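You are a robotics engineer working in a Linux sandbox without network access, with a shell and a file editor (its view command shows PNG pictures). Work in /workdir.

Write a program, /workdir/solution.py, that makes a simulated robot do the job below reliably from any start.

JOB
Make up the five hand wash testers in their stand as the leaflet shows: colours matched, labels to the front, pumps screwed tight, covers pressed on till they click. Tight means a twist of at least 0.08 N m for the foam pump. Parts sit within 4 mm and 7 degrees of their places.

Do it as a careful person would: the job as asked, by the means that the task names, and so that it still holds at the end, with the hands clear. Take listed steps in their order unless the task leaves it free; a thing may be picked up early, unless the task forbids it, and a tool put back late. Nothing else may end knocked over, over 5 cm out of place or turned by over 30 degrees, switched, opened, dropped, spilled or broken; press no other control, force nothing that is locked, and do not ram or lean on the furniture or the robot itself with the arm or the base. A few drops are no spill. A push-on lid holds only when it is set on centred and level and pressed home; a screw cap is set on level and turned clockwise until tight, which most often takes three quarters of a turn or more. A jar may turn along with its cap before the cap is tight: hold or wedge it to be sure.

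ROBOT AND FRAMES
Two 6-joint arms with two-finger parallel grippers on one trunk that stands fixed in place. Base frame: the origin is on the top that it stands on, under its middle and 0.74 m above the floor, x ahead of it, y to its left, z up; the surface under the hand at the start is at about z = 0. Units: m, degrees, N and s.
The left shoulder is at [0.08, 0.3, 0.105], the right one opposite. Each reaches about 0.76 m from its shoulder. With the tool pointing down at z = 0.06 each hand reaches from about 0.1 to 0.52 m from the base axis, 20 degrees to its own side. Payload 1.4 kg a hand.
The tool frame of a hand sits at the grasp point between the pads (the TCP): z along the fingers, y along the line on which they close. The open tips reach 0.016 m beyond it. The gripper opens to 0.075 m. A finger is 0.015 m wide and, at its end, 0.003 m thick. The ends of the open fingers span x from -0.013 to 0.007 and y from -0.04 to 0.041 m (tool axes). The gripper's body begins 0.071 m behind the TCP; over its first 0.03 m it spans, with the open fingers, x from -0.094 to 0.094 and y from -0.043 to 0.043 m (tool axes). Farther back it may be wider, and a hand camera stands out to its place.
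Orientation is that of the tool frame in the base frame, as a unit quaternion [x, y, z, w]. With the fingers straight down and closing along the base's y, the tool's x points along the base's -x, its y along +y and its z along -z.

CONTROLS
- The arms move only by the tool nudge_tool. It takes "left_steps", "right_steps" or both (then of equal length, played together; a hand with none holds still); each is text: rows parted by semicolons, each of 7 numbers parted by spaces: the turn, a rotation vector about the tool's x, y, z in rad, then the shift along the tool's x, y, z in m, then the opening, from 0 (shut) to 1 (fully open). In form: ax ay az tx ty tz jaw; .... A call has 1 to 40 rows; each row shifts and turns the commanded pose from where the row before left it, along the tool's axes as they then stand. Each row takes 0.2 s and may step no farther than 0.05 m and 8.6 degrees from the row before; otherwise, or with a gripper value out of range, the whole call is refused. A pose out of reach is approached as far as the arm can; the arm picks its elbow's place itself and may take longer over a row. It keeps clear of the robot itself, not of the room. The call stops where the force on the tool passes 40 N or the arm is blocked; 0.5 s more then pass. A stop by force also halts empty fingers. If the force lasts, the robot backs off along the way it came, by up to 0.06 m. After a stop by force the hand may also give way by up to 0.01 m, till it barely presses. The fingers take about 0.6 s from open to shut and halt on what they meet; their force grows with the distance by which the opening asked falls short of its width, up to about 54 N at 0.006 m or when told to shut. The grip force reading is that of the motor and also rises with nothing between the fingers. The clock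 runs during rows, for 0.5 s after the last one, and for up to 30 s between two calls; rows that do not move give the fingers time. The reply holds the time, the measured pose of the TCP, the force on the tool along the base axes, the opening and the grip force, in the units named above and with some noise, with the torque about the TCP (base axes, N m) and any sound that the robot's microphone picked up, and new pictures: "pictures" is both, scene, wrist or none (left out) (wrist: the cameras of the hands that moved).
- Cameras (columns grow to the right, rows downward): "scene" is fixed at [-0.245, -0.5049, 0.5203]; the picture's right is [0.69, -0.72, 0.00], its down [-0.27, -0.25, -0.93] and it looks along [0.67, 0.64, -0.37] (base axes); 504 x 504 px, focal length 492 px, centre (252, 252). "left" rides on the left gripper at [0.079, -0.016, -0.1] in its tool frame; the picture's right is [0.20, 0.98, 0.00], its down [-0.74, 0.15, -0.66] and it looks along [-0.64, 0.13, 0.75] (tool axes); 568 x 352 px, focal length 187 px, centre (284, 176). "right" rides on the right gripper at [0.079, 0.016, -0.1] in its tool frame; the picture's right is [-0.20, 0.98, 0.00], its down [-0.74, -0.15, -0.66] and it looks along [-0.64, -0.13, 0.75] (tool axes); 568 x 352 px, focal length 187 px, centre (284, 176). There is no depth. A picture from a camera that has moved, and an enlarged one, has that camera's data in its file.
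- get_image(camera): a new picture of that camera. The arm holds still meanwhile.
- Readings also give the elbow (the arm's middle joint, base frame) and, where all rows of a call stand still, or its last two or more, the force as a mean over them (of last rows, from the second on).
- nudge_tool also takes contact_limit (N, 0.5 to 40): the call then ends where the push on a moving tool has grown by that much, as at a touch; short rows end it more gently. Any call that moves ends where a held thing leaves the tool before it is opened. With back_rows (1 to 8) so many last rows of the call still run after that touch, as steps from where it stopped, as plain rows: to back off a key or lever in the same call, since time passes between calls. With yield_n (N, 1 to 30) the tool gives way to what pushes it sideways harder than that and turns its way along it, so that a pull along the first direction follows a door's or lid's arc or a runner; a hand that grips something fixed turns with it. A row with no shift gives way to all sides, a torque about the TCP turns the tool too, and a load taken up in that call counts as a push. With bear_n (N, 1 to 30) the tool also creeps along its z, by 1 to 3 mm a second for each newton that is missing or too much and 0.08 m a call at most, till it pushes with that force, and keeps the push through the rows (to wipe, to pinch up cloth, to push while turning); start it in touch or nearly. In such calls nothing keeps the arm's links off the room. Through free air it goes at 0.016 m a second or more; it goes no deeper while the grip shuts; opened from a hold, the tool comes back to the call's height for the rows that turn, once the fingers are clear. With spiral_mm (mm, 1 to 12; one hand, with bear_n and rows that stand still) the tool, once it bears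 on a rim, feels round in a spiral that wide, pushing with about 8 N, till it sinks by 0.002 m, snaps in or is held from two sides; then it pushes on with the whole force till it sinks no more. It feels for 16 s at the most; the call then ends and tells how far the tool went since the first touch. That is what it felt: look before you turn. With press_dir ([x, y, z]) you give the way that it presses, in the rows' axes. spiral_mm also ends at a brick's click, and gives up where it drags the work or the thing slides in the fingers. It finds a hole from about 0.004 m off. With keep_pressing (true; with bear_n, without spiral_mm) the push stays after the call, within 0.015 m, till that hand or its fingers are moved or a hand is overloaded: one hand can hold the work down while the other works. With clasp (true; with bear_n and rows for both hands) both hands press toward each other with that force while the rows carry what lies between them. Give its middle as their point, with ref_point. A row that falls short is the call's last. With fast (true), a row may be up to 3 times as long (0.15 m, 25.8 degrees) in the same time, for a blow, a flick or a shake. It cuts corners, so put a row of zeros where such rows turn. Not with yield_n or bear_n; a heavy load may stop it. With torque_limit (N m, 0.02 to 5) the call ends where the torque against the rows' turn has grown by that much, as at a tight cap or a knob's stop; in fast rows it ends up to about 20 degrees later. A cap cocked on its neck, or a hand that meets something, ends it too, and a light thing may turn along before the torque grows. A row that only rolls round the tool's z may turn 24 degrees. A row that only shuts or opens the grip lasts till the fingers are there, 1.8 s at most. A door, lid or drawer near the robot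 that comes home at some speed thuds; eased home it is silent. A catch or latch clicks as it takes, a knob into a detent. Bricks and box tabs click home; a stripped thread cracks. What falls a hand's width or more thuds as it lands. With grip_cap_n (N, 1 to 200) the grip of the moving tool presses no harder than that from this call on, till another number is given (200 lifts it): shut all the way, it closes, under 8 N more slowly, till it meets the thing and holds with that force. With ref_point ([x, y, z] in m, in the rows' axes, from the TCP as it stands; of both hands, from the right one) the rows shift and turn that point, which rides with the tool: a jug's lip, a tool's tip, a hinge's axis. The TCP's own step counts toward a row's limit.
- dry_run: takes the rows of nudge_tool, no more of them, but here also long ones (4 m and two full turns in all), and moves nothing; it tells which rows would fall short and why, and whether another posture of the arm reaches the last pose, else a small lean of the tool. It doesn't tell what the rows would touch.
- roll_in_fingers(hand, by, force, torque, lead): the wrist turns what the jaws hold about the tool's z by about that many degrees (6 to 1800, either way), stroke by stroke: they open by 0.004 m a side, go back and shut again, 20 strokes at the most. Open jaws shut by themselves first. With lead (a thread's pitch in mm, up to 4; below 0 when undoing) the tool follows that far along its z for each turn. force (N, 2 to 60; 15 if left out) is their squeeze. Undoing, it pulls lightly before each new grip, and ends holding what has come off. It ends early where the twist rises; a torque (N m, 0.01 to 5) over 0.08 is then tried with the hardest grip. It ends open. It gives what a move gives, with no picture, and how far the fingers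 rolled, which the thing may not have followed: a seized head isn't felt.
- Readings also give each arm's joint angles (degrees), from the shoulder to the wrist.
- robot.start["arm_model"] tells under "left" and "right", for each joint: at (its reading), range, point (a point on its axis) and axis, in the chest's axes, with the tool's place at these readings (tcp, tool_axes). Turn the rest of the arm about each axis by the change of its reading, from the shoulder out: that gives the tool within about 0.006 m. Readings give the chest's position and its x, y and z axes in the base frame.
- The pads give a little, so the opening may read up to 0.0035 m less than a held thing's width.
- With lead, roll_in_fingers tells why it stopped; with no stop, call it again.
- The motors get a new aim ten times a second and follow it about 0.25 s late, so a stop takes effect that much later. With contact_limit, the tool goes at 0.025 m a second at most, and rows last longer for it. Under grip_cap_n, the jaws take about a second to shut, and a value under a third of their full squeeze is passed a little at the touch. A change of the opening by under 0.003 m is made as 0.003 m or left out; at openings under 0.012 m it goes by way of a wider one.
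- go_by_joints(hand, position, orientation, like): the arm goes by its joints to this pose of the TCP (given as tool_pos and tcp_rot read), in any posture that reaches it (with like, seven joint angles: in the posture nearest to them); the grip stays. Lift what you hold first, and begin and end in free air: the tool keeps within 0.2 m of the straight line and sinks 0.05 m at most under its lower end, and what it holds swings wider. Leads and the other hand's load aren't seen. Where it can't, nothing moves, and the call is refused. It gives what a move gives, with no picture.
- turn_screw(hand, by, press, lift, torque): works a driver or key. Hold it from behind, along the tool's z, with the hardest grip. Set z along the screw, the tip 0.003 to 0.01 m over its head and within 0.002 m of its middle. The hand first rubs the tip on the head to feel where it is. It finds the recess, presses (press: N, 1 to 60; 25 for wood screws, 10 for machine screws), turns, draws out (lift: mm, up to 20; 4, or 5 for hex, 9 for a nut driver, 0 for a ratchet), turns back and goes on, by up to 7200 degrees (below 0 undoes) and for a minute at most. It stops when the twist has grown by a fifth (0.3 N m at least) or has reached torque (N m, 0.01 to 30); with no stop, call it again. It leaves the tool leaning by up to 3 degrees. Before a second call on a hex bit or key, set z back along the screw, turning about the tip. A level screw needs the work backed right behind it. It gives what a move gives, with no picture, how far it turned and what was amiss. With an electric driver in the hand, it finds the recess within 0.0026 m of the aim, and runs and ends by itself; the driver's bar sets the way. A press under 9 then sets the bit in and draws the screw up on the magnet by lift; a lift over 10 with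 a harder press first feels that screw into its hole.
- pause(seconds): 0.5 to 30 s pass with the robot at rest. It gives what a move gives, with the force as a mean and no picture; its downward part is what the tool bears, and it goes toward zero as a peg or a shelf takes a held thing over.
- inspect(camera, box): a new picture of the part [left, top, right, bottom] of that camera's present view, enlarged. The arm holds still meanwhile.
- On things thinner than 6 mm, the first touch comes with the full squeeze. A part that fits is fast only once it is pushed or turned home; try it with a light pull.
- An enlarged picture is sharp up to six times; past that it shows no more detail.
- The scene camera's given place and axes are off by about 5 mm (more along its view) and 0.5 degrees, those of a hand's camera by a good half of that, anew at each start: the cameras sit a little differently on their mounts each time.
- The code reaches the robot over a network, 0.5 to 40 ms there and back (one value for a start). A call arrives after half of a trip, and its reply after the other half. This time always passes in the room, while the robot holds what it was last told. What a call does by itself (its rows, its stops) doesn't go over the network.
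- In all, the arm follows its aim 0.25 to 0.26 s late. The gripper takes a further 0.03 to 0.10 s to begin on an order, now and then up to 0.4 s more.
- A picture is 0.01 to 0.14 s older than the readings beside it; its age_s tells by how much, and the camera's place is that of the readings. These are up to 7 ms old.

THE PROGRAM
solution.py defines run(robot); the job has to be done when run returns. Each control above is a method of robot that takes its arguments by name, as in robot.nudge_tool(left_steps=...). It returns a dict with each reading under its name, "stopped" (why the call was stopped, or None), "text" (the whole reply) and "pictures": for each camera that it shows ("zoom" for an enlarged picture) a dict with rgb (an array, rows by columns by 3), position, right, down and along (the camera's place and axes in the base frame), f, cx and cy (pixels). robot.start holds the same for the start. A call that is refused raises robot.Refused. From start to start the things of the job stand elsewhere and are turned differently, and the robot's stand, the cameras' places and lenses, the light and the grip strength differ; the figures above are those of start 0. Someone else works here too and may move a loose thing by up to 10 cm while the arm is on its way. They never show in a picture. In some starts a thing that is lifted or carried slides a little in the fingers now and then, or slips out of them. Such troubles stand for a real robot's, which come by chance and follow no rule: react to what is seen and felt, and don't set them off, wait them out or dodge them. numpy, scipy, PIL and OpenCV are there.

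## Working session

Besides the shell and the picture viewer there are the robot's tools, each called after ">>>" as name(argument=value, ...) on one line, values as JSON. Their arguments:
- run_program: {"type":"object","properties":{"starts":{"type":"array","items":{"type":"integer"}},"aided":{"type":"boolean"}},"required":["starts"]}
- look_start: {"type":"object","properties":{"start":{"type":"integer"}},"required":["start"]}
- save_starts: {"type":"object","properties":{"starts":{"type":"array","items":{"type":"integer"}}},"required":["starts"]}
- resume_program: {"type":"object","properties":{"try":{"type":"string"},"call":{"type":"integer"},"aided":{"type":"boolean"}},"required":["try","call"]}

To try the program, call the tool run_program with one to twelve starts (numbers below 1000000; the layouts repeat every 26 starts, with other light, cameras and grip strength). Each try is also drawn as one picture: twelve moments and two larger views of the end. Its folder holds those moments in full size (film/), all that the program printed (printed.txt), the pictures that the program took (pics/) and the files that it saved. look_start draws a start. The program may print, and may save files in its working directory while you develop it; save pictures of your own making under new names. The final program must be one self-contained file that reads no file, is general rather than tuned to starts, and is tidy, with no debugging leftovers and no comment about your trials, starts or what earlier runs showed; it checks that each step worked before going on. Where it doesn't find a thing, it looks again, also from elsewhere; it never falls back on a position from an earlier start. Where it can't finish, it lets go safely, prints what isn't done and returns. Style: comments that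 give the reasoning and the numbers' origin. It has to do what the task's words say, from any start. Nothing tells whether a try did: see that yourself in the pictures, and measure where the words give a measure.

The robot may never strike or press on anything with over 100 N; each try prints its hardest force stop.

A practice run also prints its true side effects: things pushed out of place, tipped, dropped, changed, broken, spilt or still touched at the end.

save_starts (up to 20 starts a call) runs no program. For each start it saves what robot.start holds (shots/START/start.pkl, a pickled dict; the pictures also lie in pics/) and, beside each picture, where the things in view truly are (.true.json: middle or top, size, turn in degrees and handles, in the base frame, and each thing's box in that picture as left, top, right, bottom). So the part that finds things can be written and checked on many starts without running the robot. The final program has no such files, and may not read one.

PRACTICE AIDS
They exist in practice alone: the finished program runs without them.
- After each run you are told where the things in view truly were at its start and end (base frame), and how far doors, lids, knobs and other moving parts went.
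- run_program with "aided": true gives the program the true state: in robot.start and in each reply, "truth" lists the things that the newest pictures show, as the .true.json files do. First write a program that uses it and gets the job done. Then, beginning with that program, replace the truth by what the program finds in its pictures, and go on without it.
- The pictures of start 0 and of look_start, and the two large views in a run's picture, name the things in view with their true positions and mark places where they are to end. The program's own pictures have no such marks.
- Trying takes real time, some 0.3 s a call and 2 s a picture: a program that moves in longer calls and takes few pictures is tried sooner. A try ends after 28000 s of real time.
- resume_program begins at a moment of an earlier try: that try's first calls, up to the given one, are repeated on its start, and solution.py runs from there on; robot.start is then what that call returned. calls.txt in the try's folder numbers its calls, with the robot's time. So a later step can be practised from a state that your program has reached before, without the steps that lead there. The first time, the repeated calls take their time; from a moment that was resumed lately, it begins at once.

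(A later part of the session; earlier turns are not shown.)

```bash
cd /workdir && cat src/60_arm.py src/70_search.py
```

```text
# ---------------------------------------------------------------- an arm

# Measured on the arms, shoulder to wrist: the joints' springs (N m / rad), how far friction leaves each
# short of its aim, and the play between its motor, which is read, and its link.
STIFFNESS = np.array([80.0, 80.0, 80.0, 10.0, 10.0, 10.0])
DEADBAND = np.array([0.4, 0.68, 0.62, 0.66, 0.55, 0.5]) * DEG
PLAY = np.array([0.15, 0.05, 0.04, 0.04, 0.12, 0.09]) * DEG
# How far the readings are off for good, and how far that wanders with the posture.
OFFSET = np.array([0.8, 0.8, 0.8, 3.5, 3.5, 3.5]) * DEG
SLACK = np.array([0.1, 0.1, 0.1, 0.18, 0.18, 0.18]) * DEG
ROW_SHIFT, ROW_TURN = 0.033, 7.2 * DEG    # a row may take 0.05 m and 8.6 degrees; the rest is for the lead


class Stopped(Trouble):
    """The robot ended a move early."""


def limb(link, a, b):
    """A rod from a to b, 45 mm in radius, that moves with one of the arm's links."""
    rod = Thing(Shape([turned(None, (-40, 45), (size(b - a) / MM + 40, 45))]))
    rod.link, rod.home = link, pose(a, rot(unit(np.cross(UP, b - a)) * math.acos(unit(b - a)[2])))
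    return rod


class Arm:
    """One arm. The poses it is given and tells are true ones, as far as the filter knows them.

    Its state in the filter: six joint offsets, six slacks that fade as it moves, and a shift.
    """

    def __init__(self, robot, side, belief, lens_frame):
        self.robot, self.side, self.belief = robot, side, belief
        self.sign = 1 if side == "left" else -1
        self.chain = Chain(robot.start["arm_model"][side], np.array(robot.start["chest position"]))
        self.state, self.q, self.play = np.zeros(15), self.chain.at.copy(), np.zeros(6)
        self.sag = np.zeros(6)
        self.opening, self.held, self.partner, self.sounds = FULL_OPENING, None, None, ""
        belief.admit(self, np.r_[OFFSET, SLACK, [3 * MM] * 3])
        self.fingers = [Thing(finger_shape(s), parent=self) for s in (1, -1)]
        # The forearm's tube starts 60 mm above the elbow's axis, and a motor stands 40 mm out from the wrist.
        shoulder, elbow, wrist, hinge = self.chain.points[1:5]
        crest = elbow + 0.06 * unit(np.cross(np.cross(wrist - elbow, UP), wrist - elbow))
        motor = hinge + 0.04 * unit((hinge - wrist) @ self.chain.axes[4] * self.chain.axes[4])
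        self.limbs = [limb(1, shoulder, elbow), limb(2, crest, wrist), limb(3, wrist, hinge)]
        self.knuckles = [(1, (shoulder + 2 * elbow) / 3, 0.045), (2, elbow, 0.045), (3, hinge, 0.045), (3, motor, 0.035)]
        self.knuckles += [(2, point, 0.04) for point in np.linspace(crest, wrist, 5)]
        self.read(robot.start)
        self.aim, self.aim_known = self.q, False
        self.lens = belief.admit(Thing(LENS, inverse(self.frame) @ lens_frame, self), [2.5 * MM] * 3 + [0.3 * DEG] * 3)
        self.body = self.fingers + self.limbs + [self.lens, Thing(HAND, np.eye(4), self)]

    # ---- where it is

    def adjust(self, state, step):
        self.state = state + step
        self.offsets = self.state[:6] + self.state[6:12]
        self.angles = self.q + self.offsets - PLAY * self.play
        # Whatever the offsets, the hand starts within millimetres of where it is read.
        at_start = self.chain.forward(self.chain.at + self.state[:6])[:3, 3]
        self.shift = self.state[12:] + self.chain.home[:3, 3] - at_start
        self.frame, self.rates = shifted(self.chain.forward(self.angles), self.shift), None

    def motion(self, n):
        if self.rates is None:
            screws = self.chain.screws(self.angles, -self.shift)
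            at_start = self.chain.screws(self.chain.at + self.state[:6], self.chain.home[:3, 3])
            self.rates = np.hstack([screws - np.eye(6, 3) @ at_start[:3], screws, np.eye(6, 3)])
        M = np.zeros((6, n))
        M[:, self.slot] = self.rates
        return M

    def read(self, reply):
        self.reply = reply
        # The angles come rounded to 0.1 degrees; the pose, good to 0.1 mm, sharpens them.
        q = np.radians(self.reading("joint angles"))[REAL_JOINTS]
        told = pose(self.reading("tool_pos"), from_quaternion(self.reading("tcp_rot")))
        weight = 1 / np.array([0.1 * MM] * 3 + [0.06 * DEG] * 3)
        J = self.chain.screws(q, told[:3, 3]) * weight[:, None]
        q += np.linalg.solve(J.T @ J + np.eye(6) / (0.04 * DEG) ** 2, J.T @ (weight * gap(self.chain.forward(q), told)))
        turn, self.q = q - self.q, q
        self.play = np.clip(self.play + turn / (0.25 * DEG), -1, 1)
        keep = 0.98 * np.exp(-np.abs(turn).sum() / (40 * DEG) - np.minimum(np.abs(turn) / (3 * DEG), 0.1))
        slack, P = np.arange(6, 12) + self.slot.start, self.belief.P
        P[slack, :] *= keep[:, None]
        P[:, slack] *= keep
        P[slack, slack] += SLACK ** 2 * (1 - keep ** 2)
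        P[slack - 6, slack - 6] += (SLACK / 4) ** 2 * (1 - keep ** 2)
        self.adjust(self.state * np.r_[np.ones(6), keep, np.ones(3)], 0)
        self.width = self.reading("width")
        for finger, side in zip(self.fingers, (1, -1)):
            finger.state = pose((0, side * self.width / 2, 0))
        links = self.chain.links(self.angles)
        for rod in self.limbs:
            rod.state = shifted(links[rod.link] @ rod.home, self.shift)

    def heed(self, reply):
        """Takes in a reply for both arms: one at rest still creeps, by some 2 mm in two minutes."""
        self.read(reply)
        self.partner.read(reply)

    def reading(self, name):
        return self.reply[f"{self.side}_{name}"]

    def solve(self, T):
        """The readings at which the hand truly has these poses."""
        return self.chain.solve(shifted(T, -self.shift)) - self.offsets

    def forward(self, q):
        return shifted(self.chain.forward(q + self.offsets), self.shift)

    def balls(self, q, opening):
        """Balls that fill hand and arm, for an array of readings and openings: (poses, balls, 4)."""
        hand = hand_balls(np.broadcast_to(opening, len(q)))
        hand[:, -1, :3] += self.lens.state[:3, 3]
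        links = shifted(self.chain.links(q + self.offsets), self.shift)
        arm = [carried(links[:, link], np.r_[point, radius][None]) for link, point, radius in self.knuckles]
        return np.concatenate([carried(links[:, 5] @ self.chain.home, hand)] + arm, 1)

    def per_newton(self, q, point):
        """How far each joint's spring is wound up when the hand presses straight down on a point with 1 N."""
        return -self.chain.screws(q + self.offsets, point - self.shift)[2] / STIFFNESS

    # ---- how it moves

    def steps(self, start, end):
        """Joint aims that lead from start to end, each within one row's reach of the last."""
        step = gap(*self.chain.forward(np.array([start, end])))
        if size(step[:3]) < 0.048 and size(step[3:]) < 8.4 * DEG:
            return [end]
        return self.steps(start, (start + end) / 2) + self.steps((start + end) / 2, end)

    def as_text(self, aims):
        """The robot's rows for going from the first of the joint aims through the others."""
        poses = self.chain.forward(np.array(aims))
        rows = [(*rotvec(D[:3, :3]), *D[:3, 3], self.opening / FULL_OPENING) for D in np.linalg.inv(poses[:-1]) @ poses[1:]]
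        return {f"{self.side}_steps": "; ".join(" ".join(f"{v:.6f}" for v in row) for row in rows)}

    def send(self, aims, **options):
        """Plays one row for each set of joint aims, or several where one would be too long."""
        path = [self.aim]
        for aim in aims:
            path += self.steps(path[-1], aim)
        for first in range(0, len(path) - 1, 40):
            stretch = path[first:first + 41]
            self.heed(self.robot.nudge_tool(**self.as_text(stretch), pictures="none", **options))
            self.aim, stopped = stretch[-1], self.reply["stopped"]
            self.sounds += "".join(line for line in self.reply["text"].splitlines() if line.startswith("heard"))
            if stopped:
                self.aim, self.aim_known = self.q, False
                raise Stopped(f"the {self.side} arm stopped: {stopped}")
            if self.held and self.empty:
                raise Trouble(f"the {self.held.name} has slipped out")

    def rehearse(self, path):
        """Asks the robot whether it would follow a path: if it swerves round itself, it may hit other things."""
        self.learn_aim()
        rows = self.rows(np.vstack([self.q, path]), 1.0)[1:]
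        rows = rows[::-1][::math.ceil(len(rows) / 40)][::-1]
        if "every row is in reach" not in self.robot.dry_run(**self.as_text([self.aim, *rows]))["text"]:
            raise Trouble(f"the {self.side} arm would come too near the robot itself")

    @property
    def empty(self):
        """Whether the fingers are nearer together than the thinnest hold, a pump's tube, lets them come."""
        return self.width < 1.6 * MM

    def learn_aim(self):
        """Rows count from the last aim, which is not told. A move by joints to where it is sets it."""
        if not self.aim_known:
            here, T = self.q, self.chain.forward(self.q)
            try:
                self.heed(self.robot.go_by_joints(hand=self.side, position=T[:3, 3].tolist(),
                                                  orientation=to_quaternion(T[:3, :3]).tolist()))
                self.aim, self.aim_known = here, True
            except self.robot.Refused:
                self.aim = here

    def rows(self, path, pace):
        """A path through joint readings, cut into rows of even speed."""
        fine = np.vstack([np.linspace(a, b, 8, endpoint=False) for a, b in zip(path, path[1:])] + [path[-1]])
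        poses = self.chain.forward(fine)
        shift = np.linalg.norm(np.diff(poses[:, :3, 3], axis=0), axis=1) / ROW_SHIFT
        turn = np.linalg.norm(np.diff(poses[:, :3, :3], axis=0), axis=(1, 2)) / math.sqrt(2) / ROW_TURN
        run = np.r_[0, np.cumsum(np.maximum(shift, turn))] / pace
        marks = np.linspace(0, run[-1], math.ceil(run[-1] + 1e-6) + 1)
        return np.array([np.interp(marks, run, joint) for joint in fine.T]).T

    def follow(self, path, pace=1.0, free=True, **options):
        """Runs along joint readings, each aim leading by the joint's deadband, and rests without strain.

        What the joints then miss by in free air is partly the arm's weight, and is allowed for next time.
        """
        if self.chain.room(np.array(path)).min() < min(self.chain.room(self.q), 0) - 1 * DEG:
            raise Trouble(f"a pose is out of the {self.side} arm's reach")
        self.learn_aim()
        rows = self.rows(np.vstack([self.q, path]), pace)
        aims = rows[1:] + np.clip(np.diff(rows, axis=0) / (0.1 * DEG), -1, 1) * DEADBAND
        aims = np.vstack([aims, aims[-1], aims[-1], rows[-1]]) + self.sag
        self.send(np.clip(aims, self.chain.low, self.chain.high), **options)
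        # In free air the hand comes to rest within 8 mm of its aim.
        miss = size(gap(*self.chain.forward(np.array([self.q, rows[-1]])))[:3])
        if np.abs(rows[-1] - self.q).max() > 8 * DEG or (free and miss > 11 * MM):
            self.aim, self.aim_known = self.q, False
            raise Stopped(f"the {self.side} arm was held up")
        if free:
            ran = np.abs(rows[-1] - rows[max(len(rows) - 4, 0)]) > 0.3 * DEG
            self.sag = np.clip(self.sag + 0.3 * ran * (rows[-1] - self.q), -1.5 * DEG, 1.5 * DEG)

    def line(self, goal, pace=1.0, free=True):
        """Goes straight to a pose."""
        step = gap(self.frame, goal)
        shares = np.linspace(0, 1, 2 + int(size(step[:3]) / (10 * MM) + size(step[3:]) / (4 * DEG)))[1:]
        path = self.solve(np.array([moved(self.frame, step * share) for share in shares]))
        # A motor has to cross its play before the link follows.
        way = np.clip((path[-1] + self.offsets - self.angles) / (0.1 * DEG), -1, 1)
        self.follow(path + PLAY * np.where(np.abs(way) == 1, way, self.play), pace, free)

    def eased(self, T, room=3 * DEG):
        """The readings for a pose, leant outward as little as the wrist's range demands; None if that fails."""
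        outward = unit((T[:3, 3] - self.chain.points[0]) * (1, 1, 0))
        q = self.solve(np.array([moved(T, np.r_[0, 0, 0, np.cross(outward, UP) * a * DEG]) for a in range(0, 61, 2)]))
        q[:, 5] = np.clip(q[:, 5], self.chain.low[5] + room, self.chain.high[5] - room)
        good = self.chain.room(q) > 0.99 * room
        return q[good.argmax()] if good.any() else None

    def retreat(self, step, pace=0.5):
        """Shifts the hand out of a tight spot, as far and as straight as the arm allows."""
        path = [self.eased(shifted(self.frame, step * share), 0.5 * DEG) for share in np.linspace(0, 1, 7)[1:]]
        self.follow([self.q] + [q for q in path if q is not None], pace, free=False)

    def back_off(self, distance):
        self.retreat(-distance * self.frame[:3, 2])

    def settle(self, goal, tolerance, point=(0, 0, 0)):
        """Corrects until a point (tool frame) is within the tolerance of where the goal puts it."""
        for attempt in range(6):
            miss = size(place(goal, point) - place(self.frame, point)) + 0.02 * size(gap(self.frame, goal)[3:])
            if miss < tolerance:
                break
            if attempt > 1 and miss > tolerance + 3 * MM:
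                raise Trouble(f"something is in the {self.side} hand's way")
            if attempt < 5:
                self.line(goal)

    def jaws(self, opening, force=None):
        """Opens or shuts at rest; the fingers need about a second."""
        self.opening = opening
        self.send(np.tile(self.aim, (5, 1)), **({"grip_cap_n": force} if force else {}))
# ---------------------------------------------------------------- finding things

CELL = 6 * MM
GRID = np.stack(np.meshgrid(np.arange(0.02, 0.74, CELL), np.arange(-0.5, 0.62, CELL), [0.0]), -1)
TOP = GRID.reshape(-1, 3)    # spots all over the work top
COMPASS = ring(0, 1000, n=3)[:, :2]


def paint_of(thing):
    return thing.colour or "wood"


def look_up(image, pixels):
    """The image's values at the pixels; not a number outside it."""
    x, y = np.round(pixels).astype(int).T
    inside = (x >= 0) & (y >= 0) & (x < image.shape[1]) & (y < image.shape[0])
    return np.where(inside, image[y * inside, x * inside], np.nan).T


def unexplained(picture, look, known):
    """Where the picture shows a paint that none of the known things accounts for."""
    share = picture.share(look).copy()
    for thing in known:
        if paint_of(thing) == look:
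            for solid in thing.shape.solids:
                pixels, depth = picture.project(place(thing.frame, solid.coarse))
                if depth.min() > 0.015:
                    hull = cv2.convexHull(np.round(pixels).astype(np.int32))
                    cv2.fillConvexPoly(share, hull, 0)
                    cv2.polylines(share, [hull], True, 0, 3)
    return share


def outline_score(picture, share, shape, frames, tolerance):
    """For each frame: along how much of the painted outline there is paint just inside and none outside."""
    corners = np.vstack([solid.coarse for solid in shape.painted])
    corners = corners[ConvexHull(corners).vertices]
    pixels, depth = picture.project(corners @ frames[:, :3, :3].transpose(0, 2, 1) + frames[:, None, :3, 3])
    ends = np.take_along_axis(pixels, (pixels @ COMPASS.T).argmax(1)[..., None], 1)
    sides = np.roll(ends, -1, 1) - ends
    length = np.linalg.norm(sides, axis=2) + 1e-6
    out = sides[..., ::-1] * (1, -1) / length[..., None]
    out *= np.maximum(tolerance * picture.f / np.maximum(depth.mean(1), 0.03), 2)[:, None, None]
    score = 0
    for part in (1 / 6, 1 / 2, 5 / 6):
        middle = np.clip(ends + part * sides, -1e4, 1e4)
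        score = score + np.nan_to_num(look_up(share, middle - out) * (1 - look_up(share, middle + out))) / 3
    return (score * length).sum(1) / length.sum(1) * (depth.min(1) > 0.015)


def likeliest(thing, frames, pictures, known, count=3):
    """A few of the frames, unlike each other, at which the thing's outline best fits the unexplained paint."""
    shares = [unexplained(picture, paint_of(thing), known) for picture in pictures]
    score = sum(outline_score(p, share, thing.shape, frames, 5 * MM) ** 2 for p, share in zip(pictures, shares))
    best = []
    while len(best) < count and score.max(initial=0) > 0.1:
        best.append(frames[score.argmax()])
        cosines = (frames[:, :3, :3] * best[-1][:3, :3]).sum(1)
        alike = ((np.abs(cosines[:, 0]) > 0.85) | (thing.shape in (PUMP, COVER))) & (cosines[:, 2] > 0.85)
        score[alike & (np.linalg.norm(frames[:, :3, 3] - best[-1][:3, 3], axis=1) < 0.02)] = 0
    return best


def guesses(thing, postures, pictures, known, spots):
    """The likeliest places for a thing, over one of the spots and in one of the postures (frames over the origin)."""
    hearts = (postures @ np.r_[thing.shape.painted[0].centre, 1])[:, :3]
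    votes = np.zeros(len(spots))
    for picture in pictures:
        pixels, depth = picture.project(spots + hearts[0, 2] * UP)
        # Closing the gaps keeps labels and holes from outvoting the paint round them.
        share = cv2.blur(unexplained(picture, paint_of(thing), known), (3, 3))
        filled = cv2.morphologyEx(share, cv2.MORPH_CLOSE, np.ones((15, 15)))
        votes += np.nan_to_num(look_up(filled, np.clip(pixels, -1e4, 1e4))) * (depth > 0.015)
    cells = np.argsort(-votes)[:min(1500, 16000 // len(postures))]
    cells = spots[cells[votes[cells] > 0.5]]
    centred = np.tile(shifted(postures, -hearts * (1, 1, 0)), (len(cells), 1, 1, 1))
    return likeliest(thing, shifted(centred, cells[:, None]).reshape(-1, 4, 4), pictures, known)


def tumbled(part, step_deg):
    """Postures of a part at every slant and heading, in even steps, with the middle of its paint at the origin."""
    spins = [0] if part.kind.round else range(0, 180, step_deg)
    return np.array([standing(0, 0, 0, heading) @ pose(R=rot((0, slant * DEG, 0))) @ standing(0, 0, 0, spin * DEG)
                     for slant in range(0, 181, step_deg) for spin in spins
                     for heading in np.linspace(0, 2 * math.pi, 1 + round(360 / step_deg * math.sin(slant * DEG)), False)]
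                    ) @ pose(-part.shape.painted[0].centre)


def guesses_askew(part, pictures, known, spots):
    """The likeliest places for a part that has fallen onto or against something: first roughly, then finely."""
    space = np.concatenate([spots + UP * z for z in np.arange(15, 120, 10) * MM])
    around = np.array(list(itertools.product((-6, 0, 6), repeat=3))) * MM
    hearts = [place(T, part.shape.painted[0].centre) for T in guesses(part, tumbled(part, 60), pictures, known, space)]
    fine = tumbled(part, 18 if part.kind.round else 26)
    return [frame for heart in hearts for frame in guesses(part, fine, pictures, known, heart + around)]


def slid(state):
    """The places in the hand (tool frame) that a part can reach by sliding along the pads and swinging between them."""
    slides = [pose(PAD + (x * MM, 0, z * MM), rot((0, swing * DEG, 0)))
              for x in range(-28, 29, 4) for z in range(-12, 41, 4) for swing in range(-64, 65, 8)]
    return np.array(slides) @ pose(-PAD) @ state


def along_tube(frame, pictures):
    """A lying pump's frame, turned about its collar until its tube runs along a thin line in the pictures.

    Its head may be propped up by the nozzle or by something under it, so all flatter slants are tried.
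    """
    rest, collar = PUMPS.rests[1], place(frame, PUMPS.grip)
    swings, slants = (grid.ravel() * DEG for grid in np.meshgrid(np.arange(-24, 25, 2), np.arange(0, -17, -2)))
    axes = turns(UP, math.atan2(frame[1, 2], frame[0, 2]) + swings) @ turns((0, 1, 0), slants) @ rest[:3, :3]
    collar[2] = place(rest, PUMPS.grip)[2]
    tube = collar + axes[:, None, :, 2] * (np.arange(3, 40, 4) * MM - PUMPS.grip[2])[:, None]
    score = 0.05 * (slants - np.abs(swings))
    for picture in pictures:
        pixels, depth = picture.project(tube)
        run = pixels[:, :1] - pixels[:, -1:]
        aside = run[..., ::-1] * (1, -1) / (np.linalg.norm(run, axis=2, keepdims=True) + 1e-6)
        aside = aside * np.maximum(4.5 * MM * picture.f / np.maximum(depth, 0.03), 2.5)[..., None]
        left, middle, right = (np.log(picture.sample(pixels + k * aside).mean(2) + 6) for k in (-1, 0, 1))
        lighter = np.clip(middle - np.maximum(left, right), 0, 0.2)
        score = score + (lighter * picture.shows(pixels, depth)).mean(1)
    return pose(collar, axes[score.argmax()]) @ pose(-PUMPS.grip)


def pocket_row(picture):
    """The likeliest place for the stand: five dark holes in a row, each with wood all round it."""
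    light = np.log(picture.rgb.mean(2) + 6)

    def around(image, radius):
        """The image's mean on a circle about each spot, level with the stand's top."""
        pixels, depth = picture.project(TOP + ring(STAND_TOP / MM, radius, n=3)[:, None])
        return look_up(image, np.clip(pixels, -1e4, 1e4)).mean(0) * (depth.min(0) > 0.015)

    # A circle of 31 mm runs between a pocket's corners (29 mm) and the stand's sides (35 mm).
    holes = around(picture.share("wood"), 31) * np.clip(around(light, 31) - around(light, 8), 0, 0.6)
    holes = np.nan_to_num(holes).reshape(GRID.shape[:2])
    # Widened peaks still line up when the camera is some degrees off.
    holes = holes + cv2.dilate(holes, np.ones((3, 3)))
    best = (-1, None)
    for yaw in np.arange(0, 180, 3) * DEG:
        cells = np.outer(list(POCKET_X.values()), (math.sin(yaw), math.cos(yaw))) / CELL
        score = sum(np.roll(holes, cell, (0, 1)) for cell in np.round(cells).astype(int))
        best = max(best, (score.max(), standing(*TOP[score.argmax()], yaw)), key=FIRST)
    return best[1]


def coarse_correction(belief, picture, things):
    """A first guess for a camera that may be degrees off: the best of many draws from the belief."""
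    n = len(belief.P)
    values, vectors = np.linalg.eigh(belief.P)
    draws = np.random.default_rng(0).normal(size=(4000, n)) * np.sqrt(np.maximum(values, 0)) @ vectors.T
    lens, score = picture.follow_camera(n), 0
    for thing in things:
        twists = draws @ (thing.motion(n) - lens).T
        frames = np.tile(thing.frame, (len(draws), 1, 1))
        frames[:, :3] += np.cross(twists[:, 3:, None], thing.frame[None, :3], axis=1)
        frames[:, :3, 3] += twists[:, :3]
        score = score + outline_score(picture, picture.share(paint_of(thing)), thing.shape, frames, 8 * MM) * thing.shape.radius
    return draws[np.argmax(score)]


def wall_seam(pictures, nearest):
    """The y of the dark seam at the foot of the left wall, from `nearest` outward; far off if there is none."""
    across, along = np.arange(nearest, 0.62, MM), np.arange(0.12, 0.6, 4 * MM)
    spots, score = np.stack(np.broadcast_arrays(along, across[:, None], 0.0), -1), 0
    for picture in pictures:
        pixels, depth = picture.project(np.array([spots + (0, aside * MM, 0) for aside in (-9, 0, 9)]))
        before, on, beyond = (np.log(picture.sample(each).mean(2) + 6) for each in pixels)
        score = score + (np.clip(np.minimum(before, beyond) - on, 0, 0.2) * picture.shows(pixels, depth).all(0)).mean(1)
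    return across[score.argmax() if score.max() > 0.2 else -1]
```

```bash
cd /workdir && cat src/75_world.py
```

```text
# ---------------------------------------------------------------- the work top as seen

TURN_ABOUT = standing(0, 0, 0, math.pi)


def patch(xs, y, zs):
    return np.array([(x, y, z) for x in xs for z in zs]) * MM


def grown(thing, margin):
    """The corners of a box round a thing, with a margin."""
    return place(thing.frame, list(itertools.product(*zip(thing.shape.low - margin, thing.shape.high + margin))))


class World:
    """The robot, the things of the job, and all looking at them."""

    def __init__(self, robot):
        self.robot, self.belief = robot, Belief()
        first = robot.start["pictures"]
        self.balance = {name: grey_balance(data["rgb"]) for name, data in first.items()}
        self.whole = {name: Picture(data, 1) for name, data in first.items()}
        lenses = {name: picture.frame for name, picture in self.whole.items()}
        self.camera = self.belief.admit(Thing(None, lenses["scene"]), [5 * MM, 5 * MM, 8 * MM] + [0.5 * DEG] * 3)
        self.arms = [Arm(robot, side, self.belief, lenses[side]) for side in ("left", "right")]
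        self.arms[1].partner, self.arms[0].partner = self.arms
        self.stand, self.rack = Thing(STAND, np.eye(4), name="stand"), Thing(RACK, np.eye(4), name="rack")
        self.stand.facing = 0.0
        self.bottles = [Part(BOTTLES, colour, self.stand) for colour in COLOURS]
        self.pumps = [Part(PUMPS, bottle.colour, bottle) for bottle in self.bottles]
        self.covers = [Part(COVERS, pump.colour, pump) for pump in self.pumps]
        self.parts, self.spots, self.surroundings = self.bottles + self.covers + self.pumps, TOP, []
        self.things = [self.belief.admit(thing, np.zeros(6)) for thing in [self.stand, self.rack] + self.parts]

    def known(self, but=None):
        return [thing for thing in self.things if thing.found and thing is not but]

    def lay(self, thing, frame, shift_mm, turn_deg):
        """Takes a thing to rest by itself at about this place. Even on the flat, a pump can have various slants."""
        self.belief.put(thing, frame)
        height, lean = (shift_mm, turn_deg) if thing.askew else (0.2, 0.15)
        self.belief.doubt(thing, (shift_mm, shift_mm, height), (lean, lean, turn_deg))
        if thing.shape is PUMP:
            slant = (1, 1, 0) if thing.upright else (0, 2.5, 0)
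            self.belief.doubt(thing, (0.5, 0.5, 0.5), slant, thing.frame @ pose(thing.kind.grip))
        thing.found = True

    def stack(self, part, posture):
        """Takes a part to be on its base, about in this posture from its seat. Only a pump can lean much there."""
        lean = 4 if part.kind is PUMPS else 2
        self.belief.put(part, part.goal @ posture, part.base)
        self.belief.doubt(part, (0.6, 0.6, 3), (lean, lean, 0) if part.kind.round else (0.7, 0.7, 1.5))
        part.found, part.askew = True, False

    def lose(self, part):
        self.belief.attach(part, None)
        part.found = part.fast = False

    def allow_for_touches(self, wanted=None):
        """Any touch can shift the stand a little, and the part that a hand is after."""
        self.belief.doubt(self.stand, (0.4, 0.4, 0.01), (0.01, 0.01, 0.15))
        if wanted and wanted.parent is None:
            self.belief.doubt(wanted, (1, 1, 0.02), (0.02, 0.02, 1.5))

    # ---- pictures

    def shoot(self, arm=None, focus=None):
        """A picture from a hand or from the scene camera; with a focus, enlarged to just hold these points."""
        name = arm.side if arm else "scene"
        if focus is None:
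            return self.develop(self.robot.get_image(camera=name)["pictures"][name], arm)
        whole = self.mount(self.whole[name], arm)
        pixels = np.clip(whole.project(focus)[0], 0, whole.extent)
        half = whole.extent / 2 * np.clip(1.15 * (np.ptp(pixels, axis=0) / whole.extent).max(), 1 / 6, 0.9)
        middle = np.clip((pixels.max(0) + pixels.min(0)) / 2, half, whole.extent - half)
        box = np.round(np.r_[middle - half, middle + half]).astype(int).tolist()
        return self.develop(self.robot.inspect(camera=name, box=box)["pictures"]["zoom"], arm)

    def close_views(self, eyes, focus):
        """Enlarged pictures of some points from each hand, or the scene camera (None), that can see a part of them."""
        wholes = [self.mount(self.whole[arm.side if arm else "scene"], arm) for arm in eyes]
        return [self.shoot(arm, focus) for arm, whole in zip(eyes, wholes) if whole.sees(focus).mean() > 0.1]

    def develop(self, data, arm=None):
        return self.mount(Picture(data, self.balance[arm.side if arm else "scene"]), arm)

    def mount(self, picture, arm):
        """Ties a picture to its camera as that now stands."""
        picture.camera = arm.lens if arm else self.camera
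        picture.frame, picture.replies = picture.camera.frame, [each.reply for each in self.arms]
        picture.screens = [thing for each in self.arms for thing in each.body if thing is not picture.camera]
        picture.screens += [thing for thing in self.surroundings
                            if thing.shape.distance(place(inverse(thing.frame), picture.frame[None, :3, 3]))[0] > 10 * MM]
        return picture

    def recall(self, picture):
        """Sets the arms, in the belief, as they stood for an earlier picture."""
        for arm, reply in zip(self.arms, picture.replies):
            if reply is not arm.reply:
                arm.read(reply)
        picture.frame = picture.camera.frame

    def fit(self, *pictures):
        """Corrects the belief by pictures of one moment and tells how well each thing's outline was met.

        If little fits, the first one's camera may be far off and is searched for; if that fails too,
        the pictures are not used.
        """
        things, saved = self.known(), self.belief.save()
        for search in (False, True):
            start = coarse_correction(self.belief, pictures[0], things) if search and pictures else None
            support = self.belief.fit(pictures, things, things, start)
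            if share_met(sum(support.values(), np.zeros(2))) > 0.3:
                return support
            self.belief.restore(saved)
        for picture in pictures:
            picture.frame = picture.camera.frame
        return {thing: counts * (1, 0) for thing, counts in support.items()}

    def read_faces(self, *pictures):
        """Weighs up which side has the stand's tags and which side of each bottle has its label."""
        for picture, thing in itertools.product(pictures, [self.stand] + self.bottles):
            if thing.found:
                for sign, frame in ((1, thing.frame), (-1, thing.frame @ TURN_ABOUT)):
                    thing.facing += sign * self.front_sign(picture, thing, frame)
                if thing.facing < 0:
                    self.turn_about(thing)

    def paint_at(self, picture, points, look, but):
        """The paint's share at those of the points that are in view."""
        return look_up(picture.share(look), picture.project(points[picture.sees(points, self.known(but))])[0])

    def front_sign(self, picture, thing, frame):
        """Above 0 if the -y face, with the thing at frame, looks like a front; below 0 if it looks plain."""
        to_eye = picture.frame[:3, 3] - place(frame, thing.shape.middle + (0, thing.shape.low[1], 0))
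        if unit(to_eye) @ frame[:3, 1] > -0.2:
            return 0.0

        def seen(points, look):
            return self.paint_at(picture, place(frame, points), look, but=thing)

        if thing is self.stand:
            tags = [patch(x / MM + np.arange(-20, 21, 8), -34.8, (11, 23)) for x in POCKET_X.values()]
            painted = sum(seen(tag, colour).sum() for tag, colour in zip(tags, COLOURS))
            return (painted - seen(np.vstack(tags), "wood").sum()) / 30
        # Paint above and below the label shows that nothing unknown hides the face.
        border, label = (seen(patch(range(-14, 15, 7), -15.7, zs), thing.colour) for zs in ((22, 68), (36, 44, 52, 60)))
        return (1 - 2 * label).sum() / 20 if len(border) >= 3 and border.mean() > 0.6 else 0.0

    def turn_about(self, thing):
        """Swaps a thing's front and back in the belief; its outline, and what rides on it, stay put."""
        for rider in self.things:
            if rider.parent is thing:
                rider.state = TURN_ABOUT @ rider.state
        thing.state, thing.facing = thing.state @ TURN_ABOUT, -thing.facing
        signs = np.array([-1, -1, 1, -1, -1, 1])
        self.belief.P[thing.slot, :] *= signs[:, None]
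        self.belief.P[:, thing.slot] *= signs

    # ---- searching

    def try_places(self, thing, frames, pictures, shift_mm=5, turn_deg=8):
        """Fits the thing from each of the frames. Returns the best share of its outline met, and where."""
        saved, was_found, best = self.belief.save(), thing.found, (0.0, None)
        for frame in frames:
            self.lay(thing, frame, shift_mm, turn_deg)
            share = share_met(self.belief.fit(pictures, [thing], self.known())[thing])
            if thing.shape is PUMP and not thing.upright and not thing.askew:
                self.lay(thing, along_tube(thing.frame, pictures), 2, 2)
                share = share_met(self.belief.fit(pictures, [thing], self.known())[thing])
            best = max(best, (share, thing.frame), key=FIRST)
            self.belief.restore(saved)
        thing.found = was_found
        return best

    def spots_near(self, thing, within):
        return self.spots[np.linalg.norm((self.spots - place(thing.frame, thing.shape.middle))[:, :2], axis=1) < within]

    def find(self, part, pictures, least, ways):
        """Takes the best place for a part, if at least that share of its outline is met there.

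        The ways are tried until one fits well: 1 the proper way up, 2 also lying, 3 also askew near its last place.
        """
        known, best = self.known(but=part), (least, None, False)
        for k, rest in enumerate(part.kind.rests if ways > 1 else part.kind.rests[:1]):
            if best[0] < 0.7 or best[1] is None:
                postures = yaws(rest, 15) if k else rest[None] if part.kind.round else yaws(rest, 20, 180)
                part.askew = False
                share, frame = self.try_places(part, guesses(part, postures, pictures, known, self.spots), pictures)
                best = max(best, (share, frame, False), key=FIRST)
        if ways > 2 and best[0] < 0.7:
            part.askew = True
            share, frame = self.try_places(part, guesses_askew(part, pictures, known, self.spots_near(part, 0.35)), pictures)
            # With more freedom anything fits a little better.
            best = max(best, (0.85 * share, frame, True), key=FIRST)
        _, frame, part.askew = best
        if frame is not None:
            self.lay(part, frame, 2.5, 4)
            part.facing = 0.0

    def vacant(self, part, picture):
        """Whether the picture has a clear view of the part's place, and none of its paint is there."""
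        body = part.shape.painted[0]
        points = place(part.frame, body.centre + 0.7 * (body.coarse - body.centre))
        paint = self.paint_at(picture, points, part.colour, but=part)
        return len(paint) > 0.7 * len(points) and paint.mean() < 0.15

    def relocate(self, thing, share, pictures, within):
        """Looks near its place for a thing whose outline was poorly met. True if it now fits clearly better."""
        stills = [picture.still() for picture in pictures]
        turned_by = [0] if thing.shape in (PUMP, COVER) and thing.upright else range(-40, 41, 5)
        postures = np.array([standing(0, 0, 0, a * DEG) for a in turned_by]) @ shifted(thing.frame, -thing.frame[:3, 3] * (1, 1, 0))
        frames = guesses(thing, postures, stills, self.known(but=thing), self.spots_near(thing, within))
        saved = self.belief.save()
        frame = self.try_places(thing, [thing.frame] + frames, stills)[1]
        if frame is not None:
            self.lay(thing, frame, 3, 4)
            if share_met(self.fit(*pictures)[thing], 5) > max(0.45, share + 0.12):
                return True
        self.belief.restore(saved)
        return False

    def follow_up(self, pictures, support, wanted):
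        """Deals with loose things that are not where they were. Someone may have moved one by 10 cm."""
        for thing, counts in support.items():
            share, before = share_met(counts, 5), thing.frame
            if thing in (self.stand, self.rack):
                if share < 0.15 and counts[0] > 80 and self.relocate(thing, share, pictures, 0.12):
                    if np.abs(place(thing.frame, thing.shape.corners) - place(before, thing.shape.corners)).max() > 5 * MM:
                        raise Trouble(f"the {thing.name} has been moved")
            elif thing.parent is None and counts[0] > 8 and share < (0.5 if thing is wanted else 0.3):
                # A poor match alone may come from gloss or shade, or from something unknown in the way.
                if any(self.vacant(thing, picture) for picture in pictures) and share < 0.3:
                    thing.found = False
                elif thing is wanted and not self.relocate(thing, share, pictures, 0.04) and share < 0.15:
                    thing.found = False

    def find_stand(self, pictures):
        """Finds the stand in the picture that shows it best. That may be from a camera still degrees off."""
        saved, best = self.belief.save(), (0.0, None, None)
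        for picture in pictures:
            self.recall(picture)
            before = self.belief.save()
            self.lay(self.stand, pocket_row(picture), 15, 5)
            counts = self.belief.fit([picture], [self.stand], self.known())[self.stand]
            best = max(best, (share_met(counts, 100), self.belief.save(), picture), key=FIRST)
            self.belief.restore(before)
        self.stand.found, self.stand.facing = best[0] > 0.4, 0.0
        if self.stand.found:
            self.recall(best[2])
        self.belief.restore(best[1] if self.stand.found else saved)

    def count_pockets(self, pictures):
        """A stand that is taken to be one pocket farther along also fits fairly well: tries both ways."""
        here = self.stand.frame
        frames = [here @ pose((k * POCKET_PITCH, 0, 0)) for k in (0, -1, 1)]
        frame = self.try_places(self.stand, frames, pictures, 2, 0.5)[1]
        if size(gap(here, frame)[:3]) > POCKET_PITCH / 2:
            self.lay(self.stand, frame, 3, 1)
            self.stand.facing = 0.0

    def find_rack(self, pictures):
        """The rack lies along the pumps that hang in it; any of its five holes may be empty."""
        spots = np.array([p.frame[:3, 3] for p in self.pumps if p.found and p.upright and p.parent is None])
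        if len(spots) >= 2:
            spots *= (1, 1, 0)
            along = np.linalg.svd(spots - spots.mean(0))[2][0]
            centres = [spots[0] + along * k * RACK_PITCH for k in range(-2, 3)]
            frames = [standing(*c, math.atan2(along[1], along[0])) for c in centres
                      if np.abs((spots - c) @ along).max() < 2.5 * RACK_PITCH]
            share, frame = self.try_places(self.rack, frames, pictures, 3, 1.5)
            if share > 0.25:
                self.lay(self.rack, frame, 2, 1)


def share_met(counts, discount=15):
    """The share of an outline that was met by edges; a short outline counts for less."""
    return counts[1] / (counts[0] + discount)
```

```bash
cd /workdir && cat src/80_plan.py
```

```text
# ---------------------------------------------------------------- planning

FAR = 0.03    # clearances over this make no difference
HOVER, APPROACH, SPARE_OPENING = 9 * MM, 60 * MM, 15 * MM
SCREW_OPENING = 44 * MM
PUSHES = (12, 20, 27, 33, 38)    # N on a cover, step by step; the last stays under the robot's 40 N stop
SLIDE = 25 * MM    # room kept under a load, which may slide down in the fingers
STOPOVER = 4.0    # what a new grip is worth; a finger that passes a thing by 4 mm costs about 1.3
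Carry = namedtuple("Carry", "cost arm grasp width")
# The robot's own parts, with the room that it keeps round them by its dry runs: 12 and 33 mm.
POLE = Thing(Shape([turned(None, (0, 67), (90, 67)), turned(None, (90, 52), (600, 52))]), np.eye(4))
ARM_BASE = Shape([block(None, (-45, 40), (-105, 105), (0, 22)), turned(None, (0, 85), (170, 85))])
# Left hand's x, y, z, heading and tilt for looking on while the other hand works; mirrored for the right.
PERCHES = list(itertools.product((0.18, 0.28, 0.38), (0.03, 0.17, 0.3), (0.27, 0.36), range(-150, 151, 30), (-30, 0, 30, 60)))


def own_side(arm, x, y, z, heading, tilt):
    return tool_pose((x, arm.sign * y, z), arm.sign * heading * DEG, tilt * DEG)


def in_the_way(eyes, points, balls):
    """For each eye, with its set of balls: the share of the points that are behind one of them."""
    sights, centres = points - eyes[:, None], balls[..., :3] - eyes[:, None]
    lengths = np.linalg.norm(sights, axis=2)[..., None]
    along = sights @ centres.transpose(0, 2, 1) / lengths
    aside = (centres ** 2).sum(2)[:, None] - along ** 2
    return ((along > 0.025) & (along < lengths) & (aside < balls[:, None, :, 3] ** 2)).any(2).mean(1)


def clearances(balls, things):
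    """For each set of balls (sets, balls, 4): how near it comes to the top and to each thing."""
    least = np.full((len(balls), 1 + len(things)), FAR)
    least[:, 0] = np.minimum((balls[..., 2] - balls[..., 3]).min(1), FAR)
    x, y, z, radius = np.ascontiguousarray(balls.reshape(-1, 4).T)
    for column, thing in zip(least.T[1:], things):
        corners, near = place(thing.frame, thing.shape.corners), np.arange(len(x))
        for values, low, high in zip((z, y, x), corners.min(0)[::-1] - FAR, corners.max(0)[::-1] + FAR):
            near = near[np.abs(values[near] - (low + high) / 2) - radius[near] < (high - low) / 2]
        if len(near):
            local = place(inverse(thing.frame), np.c_[x[near], y[near], z[near]])
            np.minimum.at(column, near // balls.shape[1], thing.shape.distance(local) - radius[near])
    return least


def crowding(clearance, wanted):
    return ((np.maximum(wanted - clearance, 0) / wanted) ** 2).sum(-1)


class Planner:
    """Chooses arms, grasps and ways that are in reach and keep clear of things."""

    def __init__(self, world):
        self.world = world
        self.fixed = self.own = [POLE] + [Thing(ARM_BASE, pose(arm.chain.points[0] * (1, 1, 0))) for arm in world.arms]

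    def fence_in(self, pictures):
        """Finds the left wall, and presumes the back wall, the leaflet and other goods just beyond the things of the job.

        Those are not searched for, so the hand keeps out of these spaces as far as the job lets it.
        """
        def box(x, y, height):
            return Thing(Shape([block(None, x, y, (0, height))]), np.eye(4))

        world = self.world
        spots = np.array([thing.frame[:3, 3] for thing in world.known()]) / MM
        # The seam lies some 5 mm before the wall's face.
        wall = wall_seam(pictures, spots[:, 1].max() * MM) / MM + 5
        self.fixed = self.own + [box((-300, 900), (wall, wall + 200), 900)]
        world.surroundings = [box((max(spots[:, 0].max() + 100, 640), 900), (-700, 700), 900), box((150, 700), (-700, -470), 450)]
        if world.rack.found:
            corners = place(world.rack.frame, RACK.corners) / MM
            (near, right, _), foot = corners.min(0), corners[:, 0].max() + 15
            left = min([wall] + [y - 35 for x, y, _ in spots if x > foot and y > 200])
            foot = max([foot] + [x + 20 for x, y, _ in spots if right < y < left])
            board = box((0, 200), (-700, left), 450)
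            board.state = pose((foot * MM, 0, 0), rot((0, 25 * DEG, 0)))
            tray, tiles = (box((near - 100, 700), (-700, right - apart), height) for apart, height in ((50, 16), (68, 64)))
            world.surroundings += [board, tray, tiles]
            # Some of those goods are painted like the parts.
            world.spots = TOP[tiles.shape.distance(TOP + UP * 0.03) > 0]

    def obstacles(self, but=None):
        return self.world.known(but) + self.fixed

    def rise(self, part, frame):
        """How far a part at this frame has to go straight up to be free of what it sits in."""
        heights = np.arange(0, 0.12, 2 * MM)
        core = np.vstack([np.zeros(4), part.shape.outposts[::6] - (0, 0, 0, 2 * MM)])
        inside = clearances(carried(shifted(np.tile(frame, (len(heights), 1, 1)), heights[:, None] * UP), core),
                            self.world.known(part))[:, 1:].min(1) < 0
        return heights[inside].max(initial=0) + HOVER

    def rate(self, arm, tools, opening, part, rise=0.0):
        """The cost of working on a part at each tool pose, with the way in and the way up; infinite if it can't be done."""
        shape, tools = tools.shape[:-2], tools.reshape(-1, 4, 4)
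        cost, opening = np.full(len(tools), np.inf), np.broadcast_to(opening, shape).ravel()
        # The pads close about level, and from above.
        chosen = np.flatnonzero((np.abs(tools[:, 2, 1]) < (0.7 if part.askew else 0.3)) & (tools[:, 2, 2] < -0.25))
        tools = tools[chosen]
        q = arm.solve(np.array([tools, backed(tools, APPROACH / 3), shifted(tools, UP * rise), backed(tools, APPROACH)]))
        room = arm.chain.room(q).min(0, initial=np.inf)
        # At the start of the way in, the hand may lean a little to spare its wrist.
        reached = arm.chain.room(np.array([*q[:3], q[3] - np.eye(6)[3] * 9 * DEG])).min(0, initial=np.inf) > 2.5 * DEG
        if reached.any():
            chosen, tools, tilt = chosen[reached], tools[reached], np.arccos(-tools[reached, 2, 2].clip(-1, 1))
            balls = np.concatenate([arm.balls(each[reached], opening[chosen]) for each in q], 1)
            hard, soft = clearances(balls, self.obstacles(part)), clearances(balls, self.world.surroundings)[:, 1:]
            # Far over on the other side, the other arm is hard to keep out of the way.
            crossing = np.maximum(-arm.sign * tools[:, 1, 3] - 0.05, 0)
            cost[chosen] = (np.where(hard.min(1) > 0.5 * MM, 3 * crowding(hard, 12 * MM), np.inf)
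                            + crowding(soft, 12 * MM) + 2 * crowding(soft + 12 * MM, 12 * MM)
                            + crowding(room[reached, None], 12 * DEG) + (tilt / (45 * DEG)) ** 2 + (crossing / 0.1) ** 2)
            for tried in (T for each, T in part.shunned if each is arm):
                unlike = ((tools - tried)[:, :3] / (0.7, 0.7, 0.7, 0.03)) ** 2
                cost[chosen] += 1.5 * np.exp(-unlike.sum((1, 2)))
        return cost.reshape(shape)

    def rate_grasps(self, arm, part, frames, grasps, widths):
        """Costs by frame, spin and grasp, of holding the part at each of the frames."""
        spun = frames[:, None] @ part.kind.spins
        opening = np.minimum(widths + SPARE_OPENING, FULL_OPENING)
        return self.rate(arm, spun[:, :, None] @ grasps, opening, part, self.rise(part, frames[0]))

    def stopovers(self, part):
        """Frames at which a part can be put down on free spots, to take a new grip."""
        spots = TOP[::7][(TOP[::7, 0] > 0.14) & (TOP[::7, 0] < 0.44) & (np.abs(TOP[::7, 1]) < 0.36)]
        balls = np.c_[spots + UP * 0.02, np.full(len(spots), part.shape.radius + 0.02)][:, None]
        crowd = crowding(clearances(balls, self.obstacles(part) + self.world.surroundings)[:, 1:], FAR)
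        crowd += np.linalg.norm(spots - (0.28, 0, 0), axis=1)
        chosen = []
        for _ in range(7):
            chosen.append(spots[crowd.argmin()])
            crowd[np.linalg.norm(spots - chosen[-1], axis=1) < 0.09] = np.inf
        # It is stood up if it can stand. If it can't, or is lying anyway, it may be laid down with the same side up.
        proper, *lying = part.kind.rests
        postures = [] if part.kind is PUMPS else [yaws(proper, 360 if part.kind.round else 30)]
        if part.kind is PUMPS or not part.upright:
            lying += [rest @ TURN_ABOUT for rest in lying]
            postures.append(yaws(max(lying, key=lambda rest: rest[2, :3] @ part.frame[2, :3]), 30))
        frames = np.concatenate([shifted(np.concatenate(postures), spot) for spot in chosen])
        room = clearances(carried(frames, part.shape.outposts), self.obstacles(part) + self.world.surroundings)[:, 1:].min(1)
        return frames[room > min(12 * MM, np.median(room) - 1 * MM)]

    def costs(self, part, frames):
        """By frame, arm, spin and grasp: the cost of holding the part there."""
        kind = part.kind
        return np.stack([self.rate_grasps(arm, part, frames, kind.grasps, kind.widths) for arm in self.world.arms], 1)

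    def detours(self, part, at_goal):
        """Stopovers, the cost of each grasp at each of them, and the cost of getting on from there."""
        frames = self.stopovers(part)
        there = self.costs(part, frames).min(2)
        onward = at_goal
        for _ in range(2):
            to_go = STOPOVER + (there + part.kind.costs + onward).min((1, 2))
            onward = np.minimum(at_goal, (there + to_go[:, None, None]).min(0))
        return frames, to_go, onward

    def carry(self, part):
        """The best way to take hold of a part so as to bring it to its goal, by stopovers if need be."""
        taking = self.costs(part, part.frame[None])[0] + part.kind.costs
        onward = self.costs(part, part.goal[None])[0].min(1)
        if (taking + onward[:, None]).min() > STOPOVER:
            onward = self.detours(part, onward)[2]
        cost = taking + onward[:, None]
        a, s, g = np.unravel_index(cost.argmin(), cost.shape)
        return Carry(cost.min(), self.world.arms[a], part.kind.spins[s] @ part.kind.grasps[g], part.kind.widths[g])

    def destination(self, arm, onward=True):
        """Where to take the held part as it really lies in the hand: whether to its goal, and the frame there.

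        The place that it came from is the last resort, and the first if it is not to go onward.
        """
        part, grasp = arm.held, inverse(arm.held.state)[None]

        def rate(frames):
            return self.rate_grasps(arm, part, frames, grasp, arm.width)[..., 0]

        ends, cost = part.goal[None], rate(part.goal[None]) + (0 if onward else np.inf)
        if cost.min() > STOPOVER:
            frames, to_go, _ = self.detours(part, self.costs(part, part.goal[None])[0].min(1))
            ends = np.concatenate([ends, [part.origin], frames])
            cost = np.concatenate([cost, rate(ends[1:2]) + 50 * onward, rate(frames) + np.minimum(to_go, 100)[:, None]])
        if np.isinf(cost.min()):
            raise Trouble(f"the {part.name} can't be put down as it lies in the hand")
        end, s = np.unravel_index(cost.argmin(), cost.shape)
        return end == 0, ends[end] @ part.kind.spins[s]

    def sweep(self, pump):
        """The arm, and the hand's poses in the pump's frame, for the best long clockwise stroke."""
        kind, best = pump.kind, (np.inf, None, None)
        grasps = kind.spins[:, None] @ kind.grasps
        for arm in self.world.arms:
            worst = cost = self.rate(arm, pump.goal @ grasps, SCREW_OPENING, pump)
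            for steps in range(1, 12):
                worst = np.maximum(worst, np.roll(cost, -steps, 0))
                s, g = np.unravel_index(worst.argmin(), worst.shape)
                stroke = grasps[(s + np.arange(steps, -1, -1)) % len(grasps), g]
                best = min(best, (worst.min() + 25 / steps, arm, stroke), key=FIRST)
        if best[1] is None:
            raise Trouble(f"no hand can turn the {pump.name}")
        return best[1:]

    def push(self, cover):
        """The arm, and the hand's pose in the cover's frame, that has the shut fingers on the middle of its top.

        Pressed off its middle, a cover tips and does not click; a tilted hand touches with a known corner.
        """
        tips = np.array([tool_pose(COVER_TOP, 0, tilt * DEG) @ pose(-TIP_CORNERS[int(tilt > 0)]) for tilt in (-30, -20, -10, 10, 20, 30)])
        tips = (cover.kind.spins[:, None] @ tips).reshape(-1, 4, 4)
        cost = np.array([self.rate(arm, cover.goal @ tips, 0.0, cover) for arm in self.world.arms])
        if np.isinf(cost.min()):
            raise Trouble(f"no hand can press the {cover.name}")
        # The wrist is soft: its aim lies up to 30 degrees beyond it, and that too has to be within its range.
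        for a, k in np.argwhere(np.isfinite(cost)):
            arm = self.world.arms[a]
            q = arm.solve(cover.goal @ tips[k])
            aim = q + PUSHES[-1] * arm.per_newton(q, place(cover.goal, COVER_TOP))
            cost[a, k] += 3 * crowding(arm.chain.room(aim[None]), 8 * DEG)
        a, k = np.unravel_index(cost.argmin(), cost.shape)
        return self.world.arms[a], tips[k]

    def hemmed_in(self, arm):
        return clearances(arm.balls(arm.q[None], arm.width), self.world.known(arm.held)).min() < 15 * MM

    def ways(self, arm, goal):
        """Lists of readings that lead to the goal readings: straight, or over two raised corners."""
        ends, corners = arm.forward(np.array([arm.q, goal])), [arm.q, goal]
        yield [goal]
        for height in (0.13, 0.17, 0.21, 0.25, 0.3):
            for k, T in enumerate(ends):
                raised = arm.eased(shifted(T, UP * (height - T[2, 3])))
                if height > T[2, 3] and raised is not None:
                    corners[k] = raised
            yield corners + [goal]
            # Half way, the hand may be drawn in to pass inside what stands far out, or go higher still.
            T = arm.forward(sum(corners) / 2)
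            for step in ((arm.chain.points[0] - T[:3, 3]) * (0.25, 0.25, 0), UP * 0.06):
                between = arm.eased(shifted(T, step))
                if between is not None:
                    yield [corners[0], between, corners[1], goal]

    def route(self, arm, goal, also=()):
        """The way that keeps hand and load clearest of everything, and of these too; None if all ways touch something."""
        things, shunned = self.obstacles(arm.held) + list(also), self.world.surroundings + self.world.known(arm.held)

        def judged(way):
            q = arm.rows(np.vstack([arm.q, *way]), 0.4)
            balls = below = arm.balls(q, max(arm.width, arm.opening))
            lean = 0
            if arm.held:
                frames = arm.forward(q) @ arm.held.state
                balls, below = (np.concatenate([balls, carried(shifted(frames, -UP * by), arm.held.shape.outposts)], 1)
                                for by in (0, SLIDE))
                lean = np.arccos(np.clip(frames[:, 2, 2], -1, 1)).max() * (arm.held.kind is BOTTLES)
            hard, soft = clearances(balls, things), clearances(below, shunned)
            # No way can be clearer than its own ends.
            depth = max((np.minimum(np.minimum(hard[0], hard[-1]), 0) - hard).max(), 0)
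            cost = 3 * crowding(hard, 0.025).sum() + crowding(soft, 0.025).sum() / 2 + 0.1 * len(q) + (lean / (20 * DEG)) ** 2
            return cost + 1e4 * depth / FAR, depth, way

        best = min(map(judged, self.ways(arm, goal)), key=FIRST)
        if best[1] > 1 * MM:
            # Where all of those touch something, the best one's corners are shaken at random to free it.
            chance, (low, high) = np.random.default_rng(0), (arm.chain.low + 3 * DEG, arm.chain.high - 3 * DEG)
            way = best[2] if len(best[2]) > 1 else list(np.linspace(arm.q, goal, 4)[1:])
            for _ in range(400):
                way, k = list(way), chance.integers(len(way) - 1)
                way[k] = np.clip(way[k] + chance.normal(size=6) * chance.choice((4, 12)) * DEG * (1, 1, 1, 2, 2, 3), low, high)
                best = min(best, judged(way), key=FIRST)
                way = best[2] if len(best[2]) > 1 else way
        return best[2] if best[1] < 3 * MM else None

    def perches(self, arm, path, part, frame):
        """The best few readings for the other arm while this one goes along a path. They are clear of it and,
        if it works on a part at some frame, have a view of that which runs across that of this hand's camera."""
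        other, rows = arm.partner, arm.rows(np.vstack([arm.q, path]), 1.0)
        q = other.solve(np.array([own_side(other, *perch) for perch in PERCHES]))
        q = np.vstack([other.q, q[other.chain.room(q) > 8 * DEG]])
        balls, swept = other.balls(q, other.width), arm.balls(rows, FULL_OPENING)
        effort = np.abs(q - other.q).max(1)
        cost = 0.4 * (effort > 0) + 0.2 * effort + 10 * crowding(clearances(balls, self.obstacles() + self.world.surroundings), FAR)
        if part:
            points, lenses = place(frame, part.shape.corners[::7]), other.forward(q) @ other.lens.state
            eyes, spot = lenses[:, :3, 3], points.mean(0)
            x, y, z = spin(lenses[:, :3, :3].transpose(0, 2, 1), spot - eyes).T
            far, sight = np.linalg.norm(spot - eyes, axis=1), unit(spot - place(arm.forward(rows[-1]), arm.lens.state[:3, 3]))
            blocked = in_the_way(eyes, points, np.concatenate([balls, np.tile(swept[-1], (len(q), 1, 1))], 1))
            others = [thing for thing in self.world.known(part) if thing is not part.base] + self.world.surroundings
            for k in np.flatnonzero(cost < 3):
                blocked[k] = max(blocked[k], hidden(eyes[k], points, others).mean())
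            view = 4 * blocked + 2 * ((spot - eyes) @ sight / far) ** 2 + (far / 0.6) ** 2
            cost += np.where((np.abs(x) < 1.25 * z) & (np.abs(y) < 0.75 * z), view, 7)
        swept = swept.reshape(-1, 4)
        for k, each in enumerate(balls):
            room = (cdist(each[:, :3], swept[:, :3]) - each[:, 3:] - swept[:, 3]).min()
            cost[k] += 8 * crowding(np.array([room]), 0.07) if room > 0.025 else np.inf
        return [q[k] for k in np.argsort(cost)[:4] if np.isfinite(cost[k])]
```

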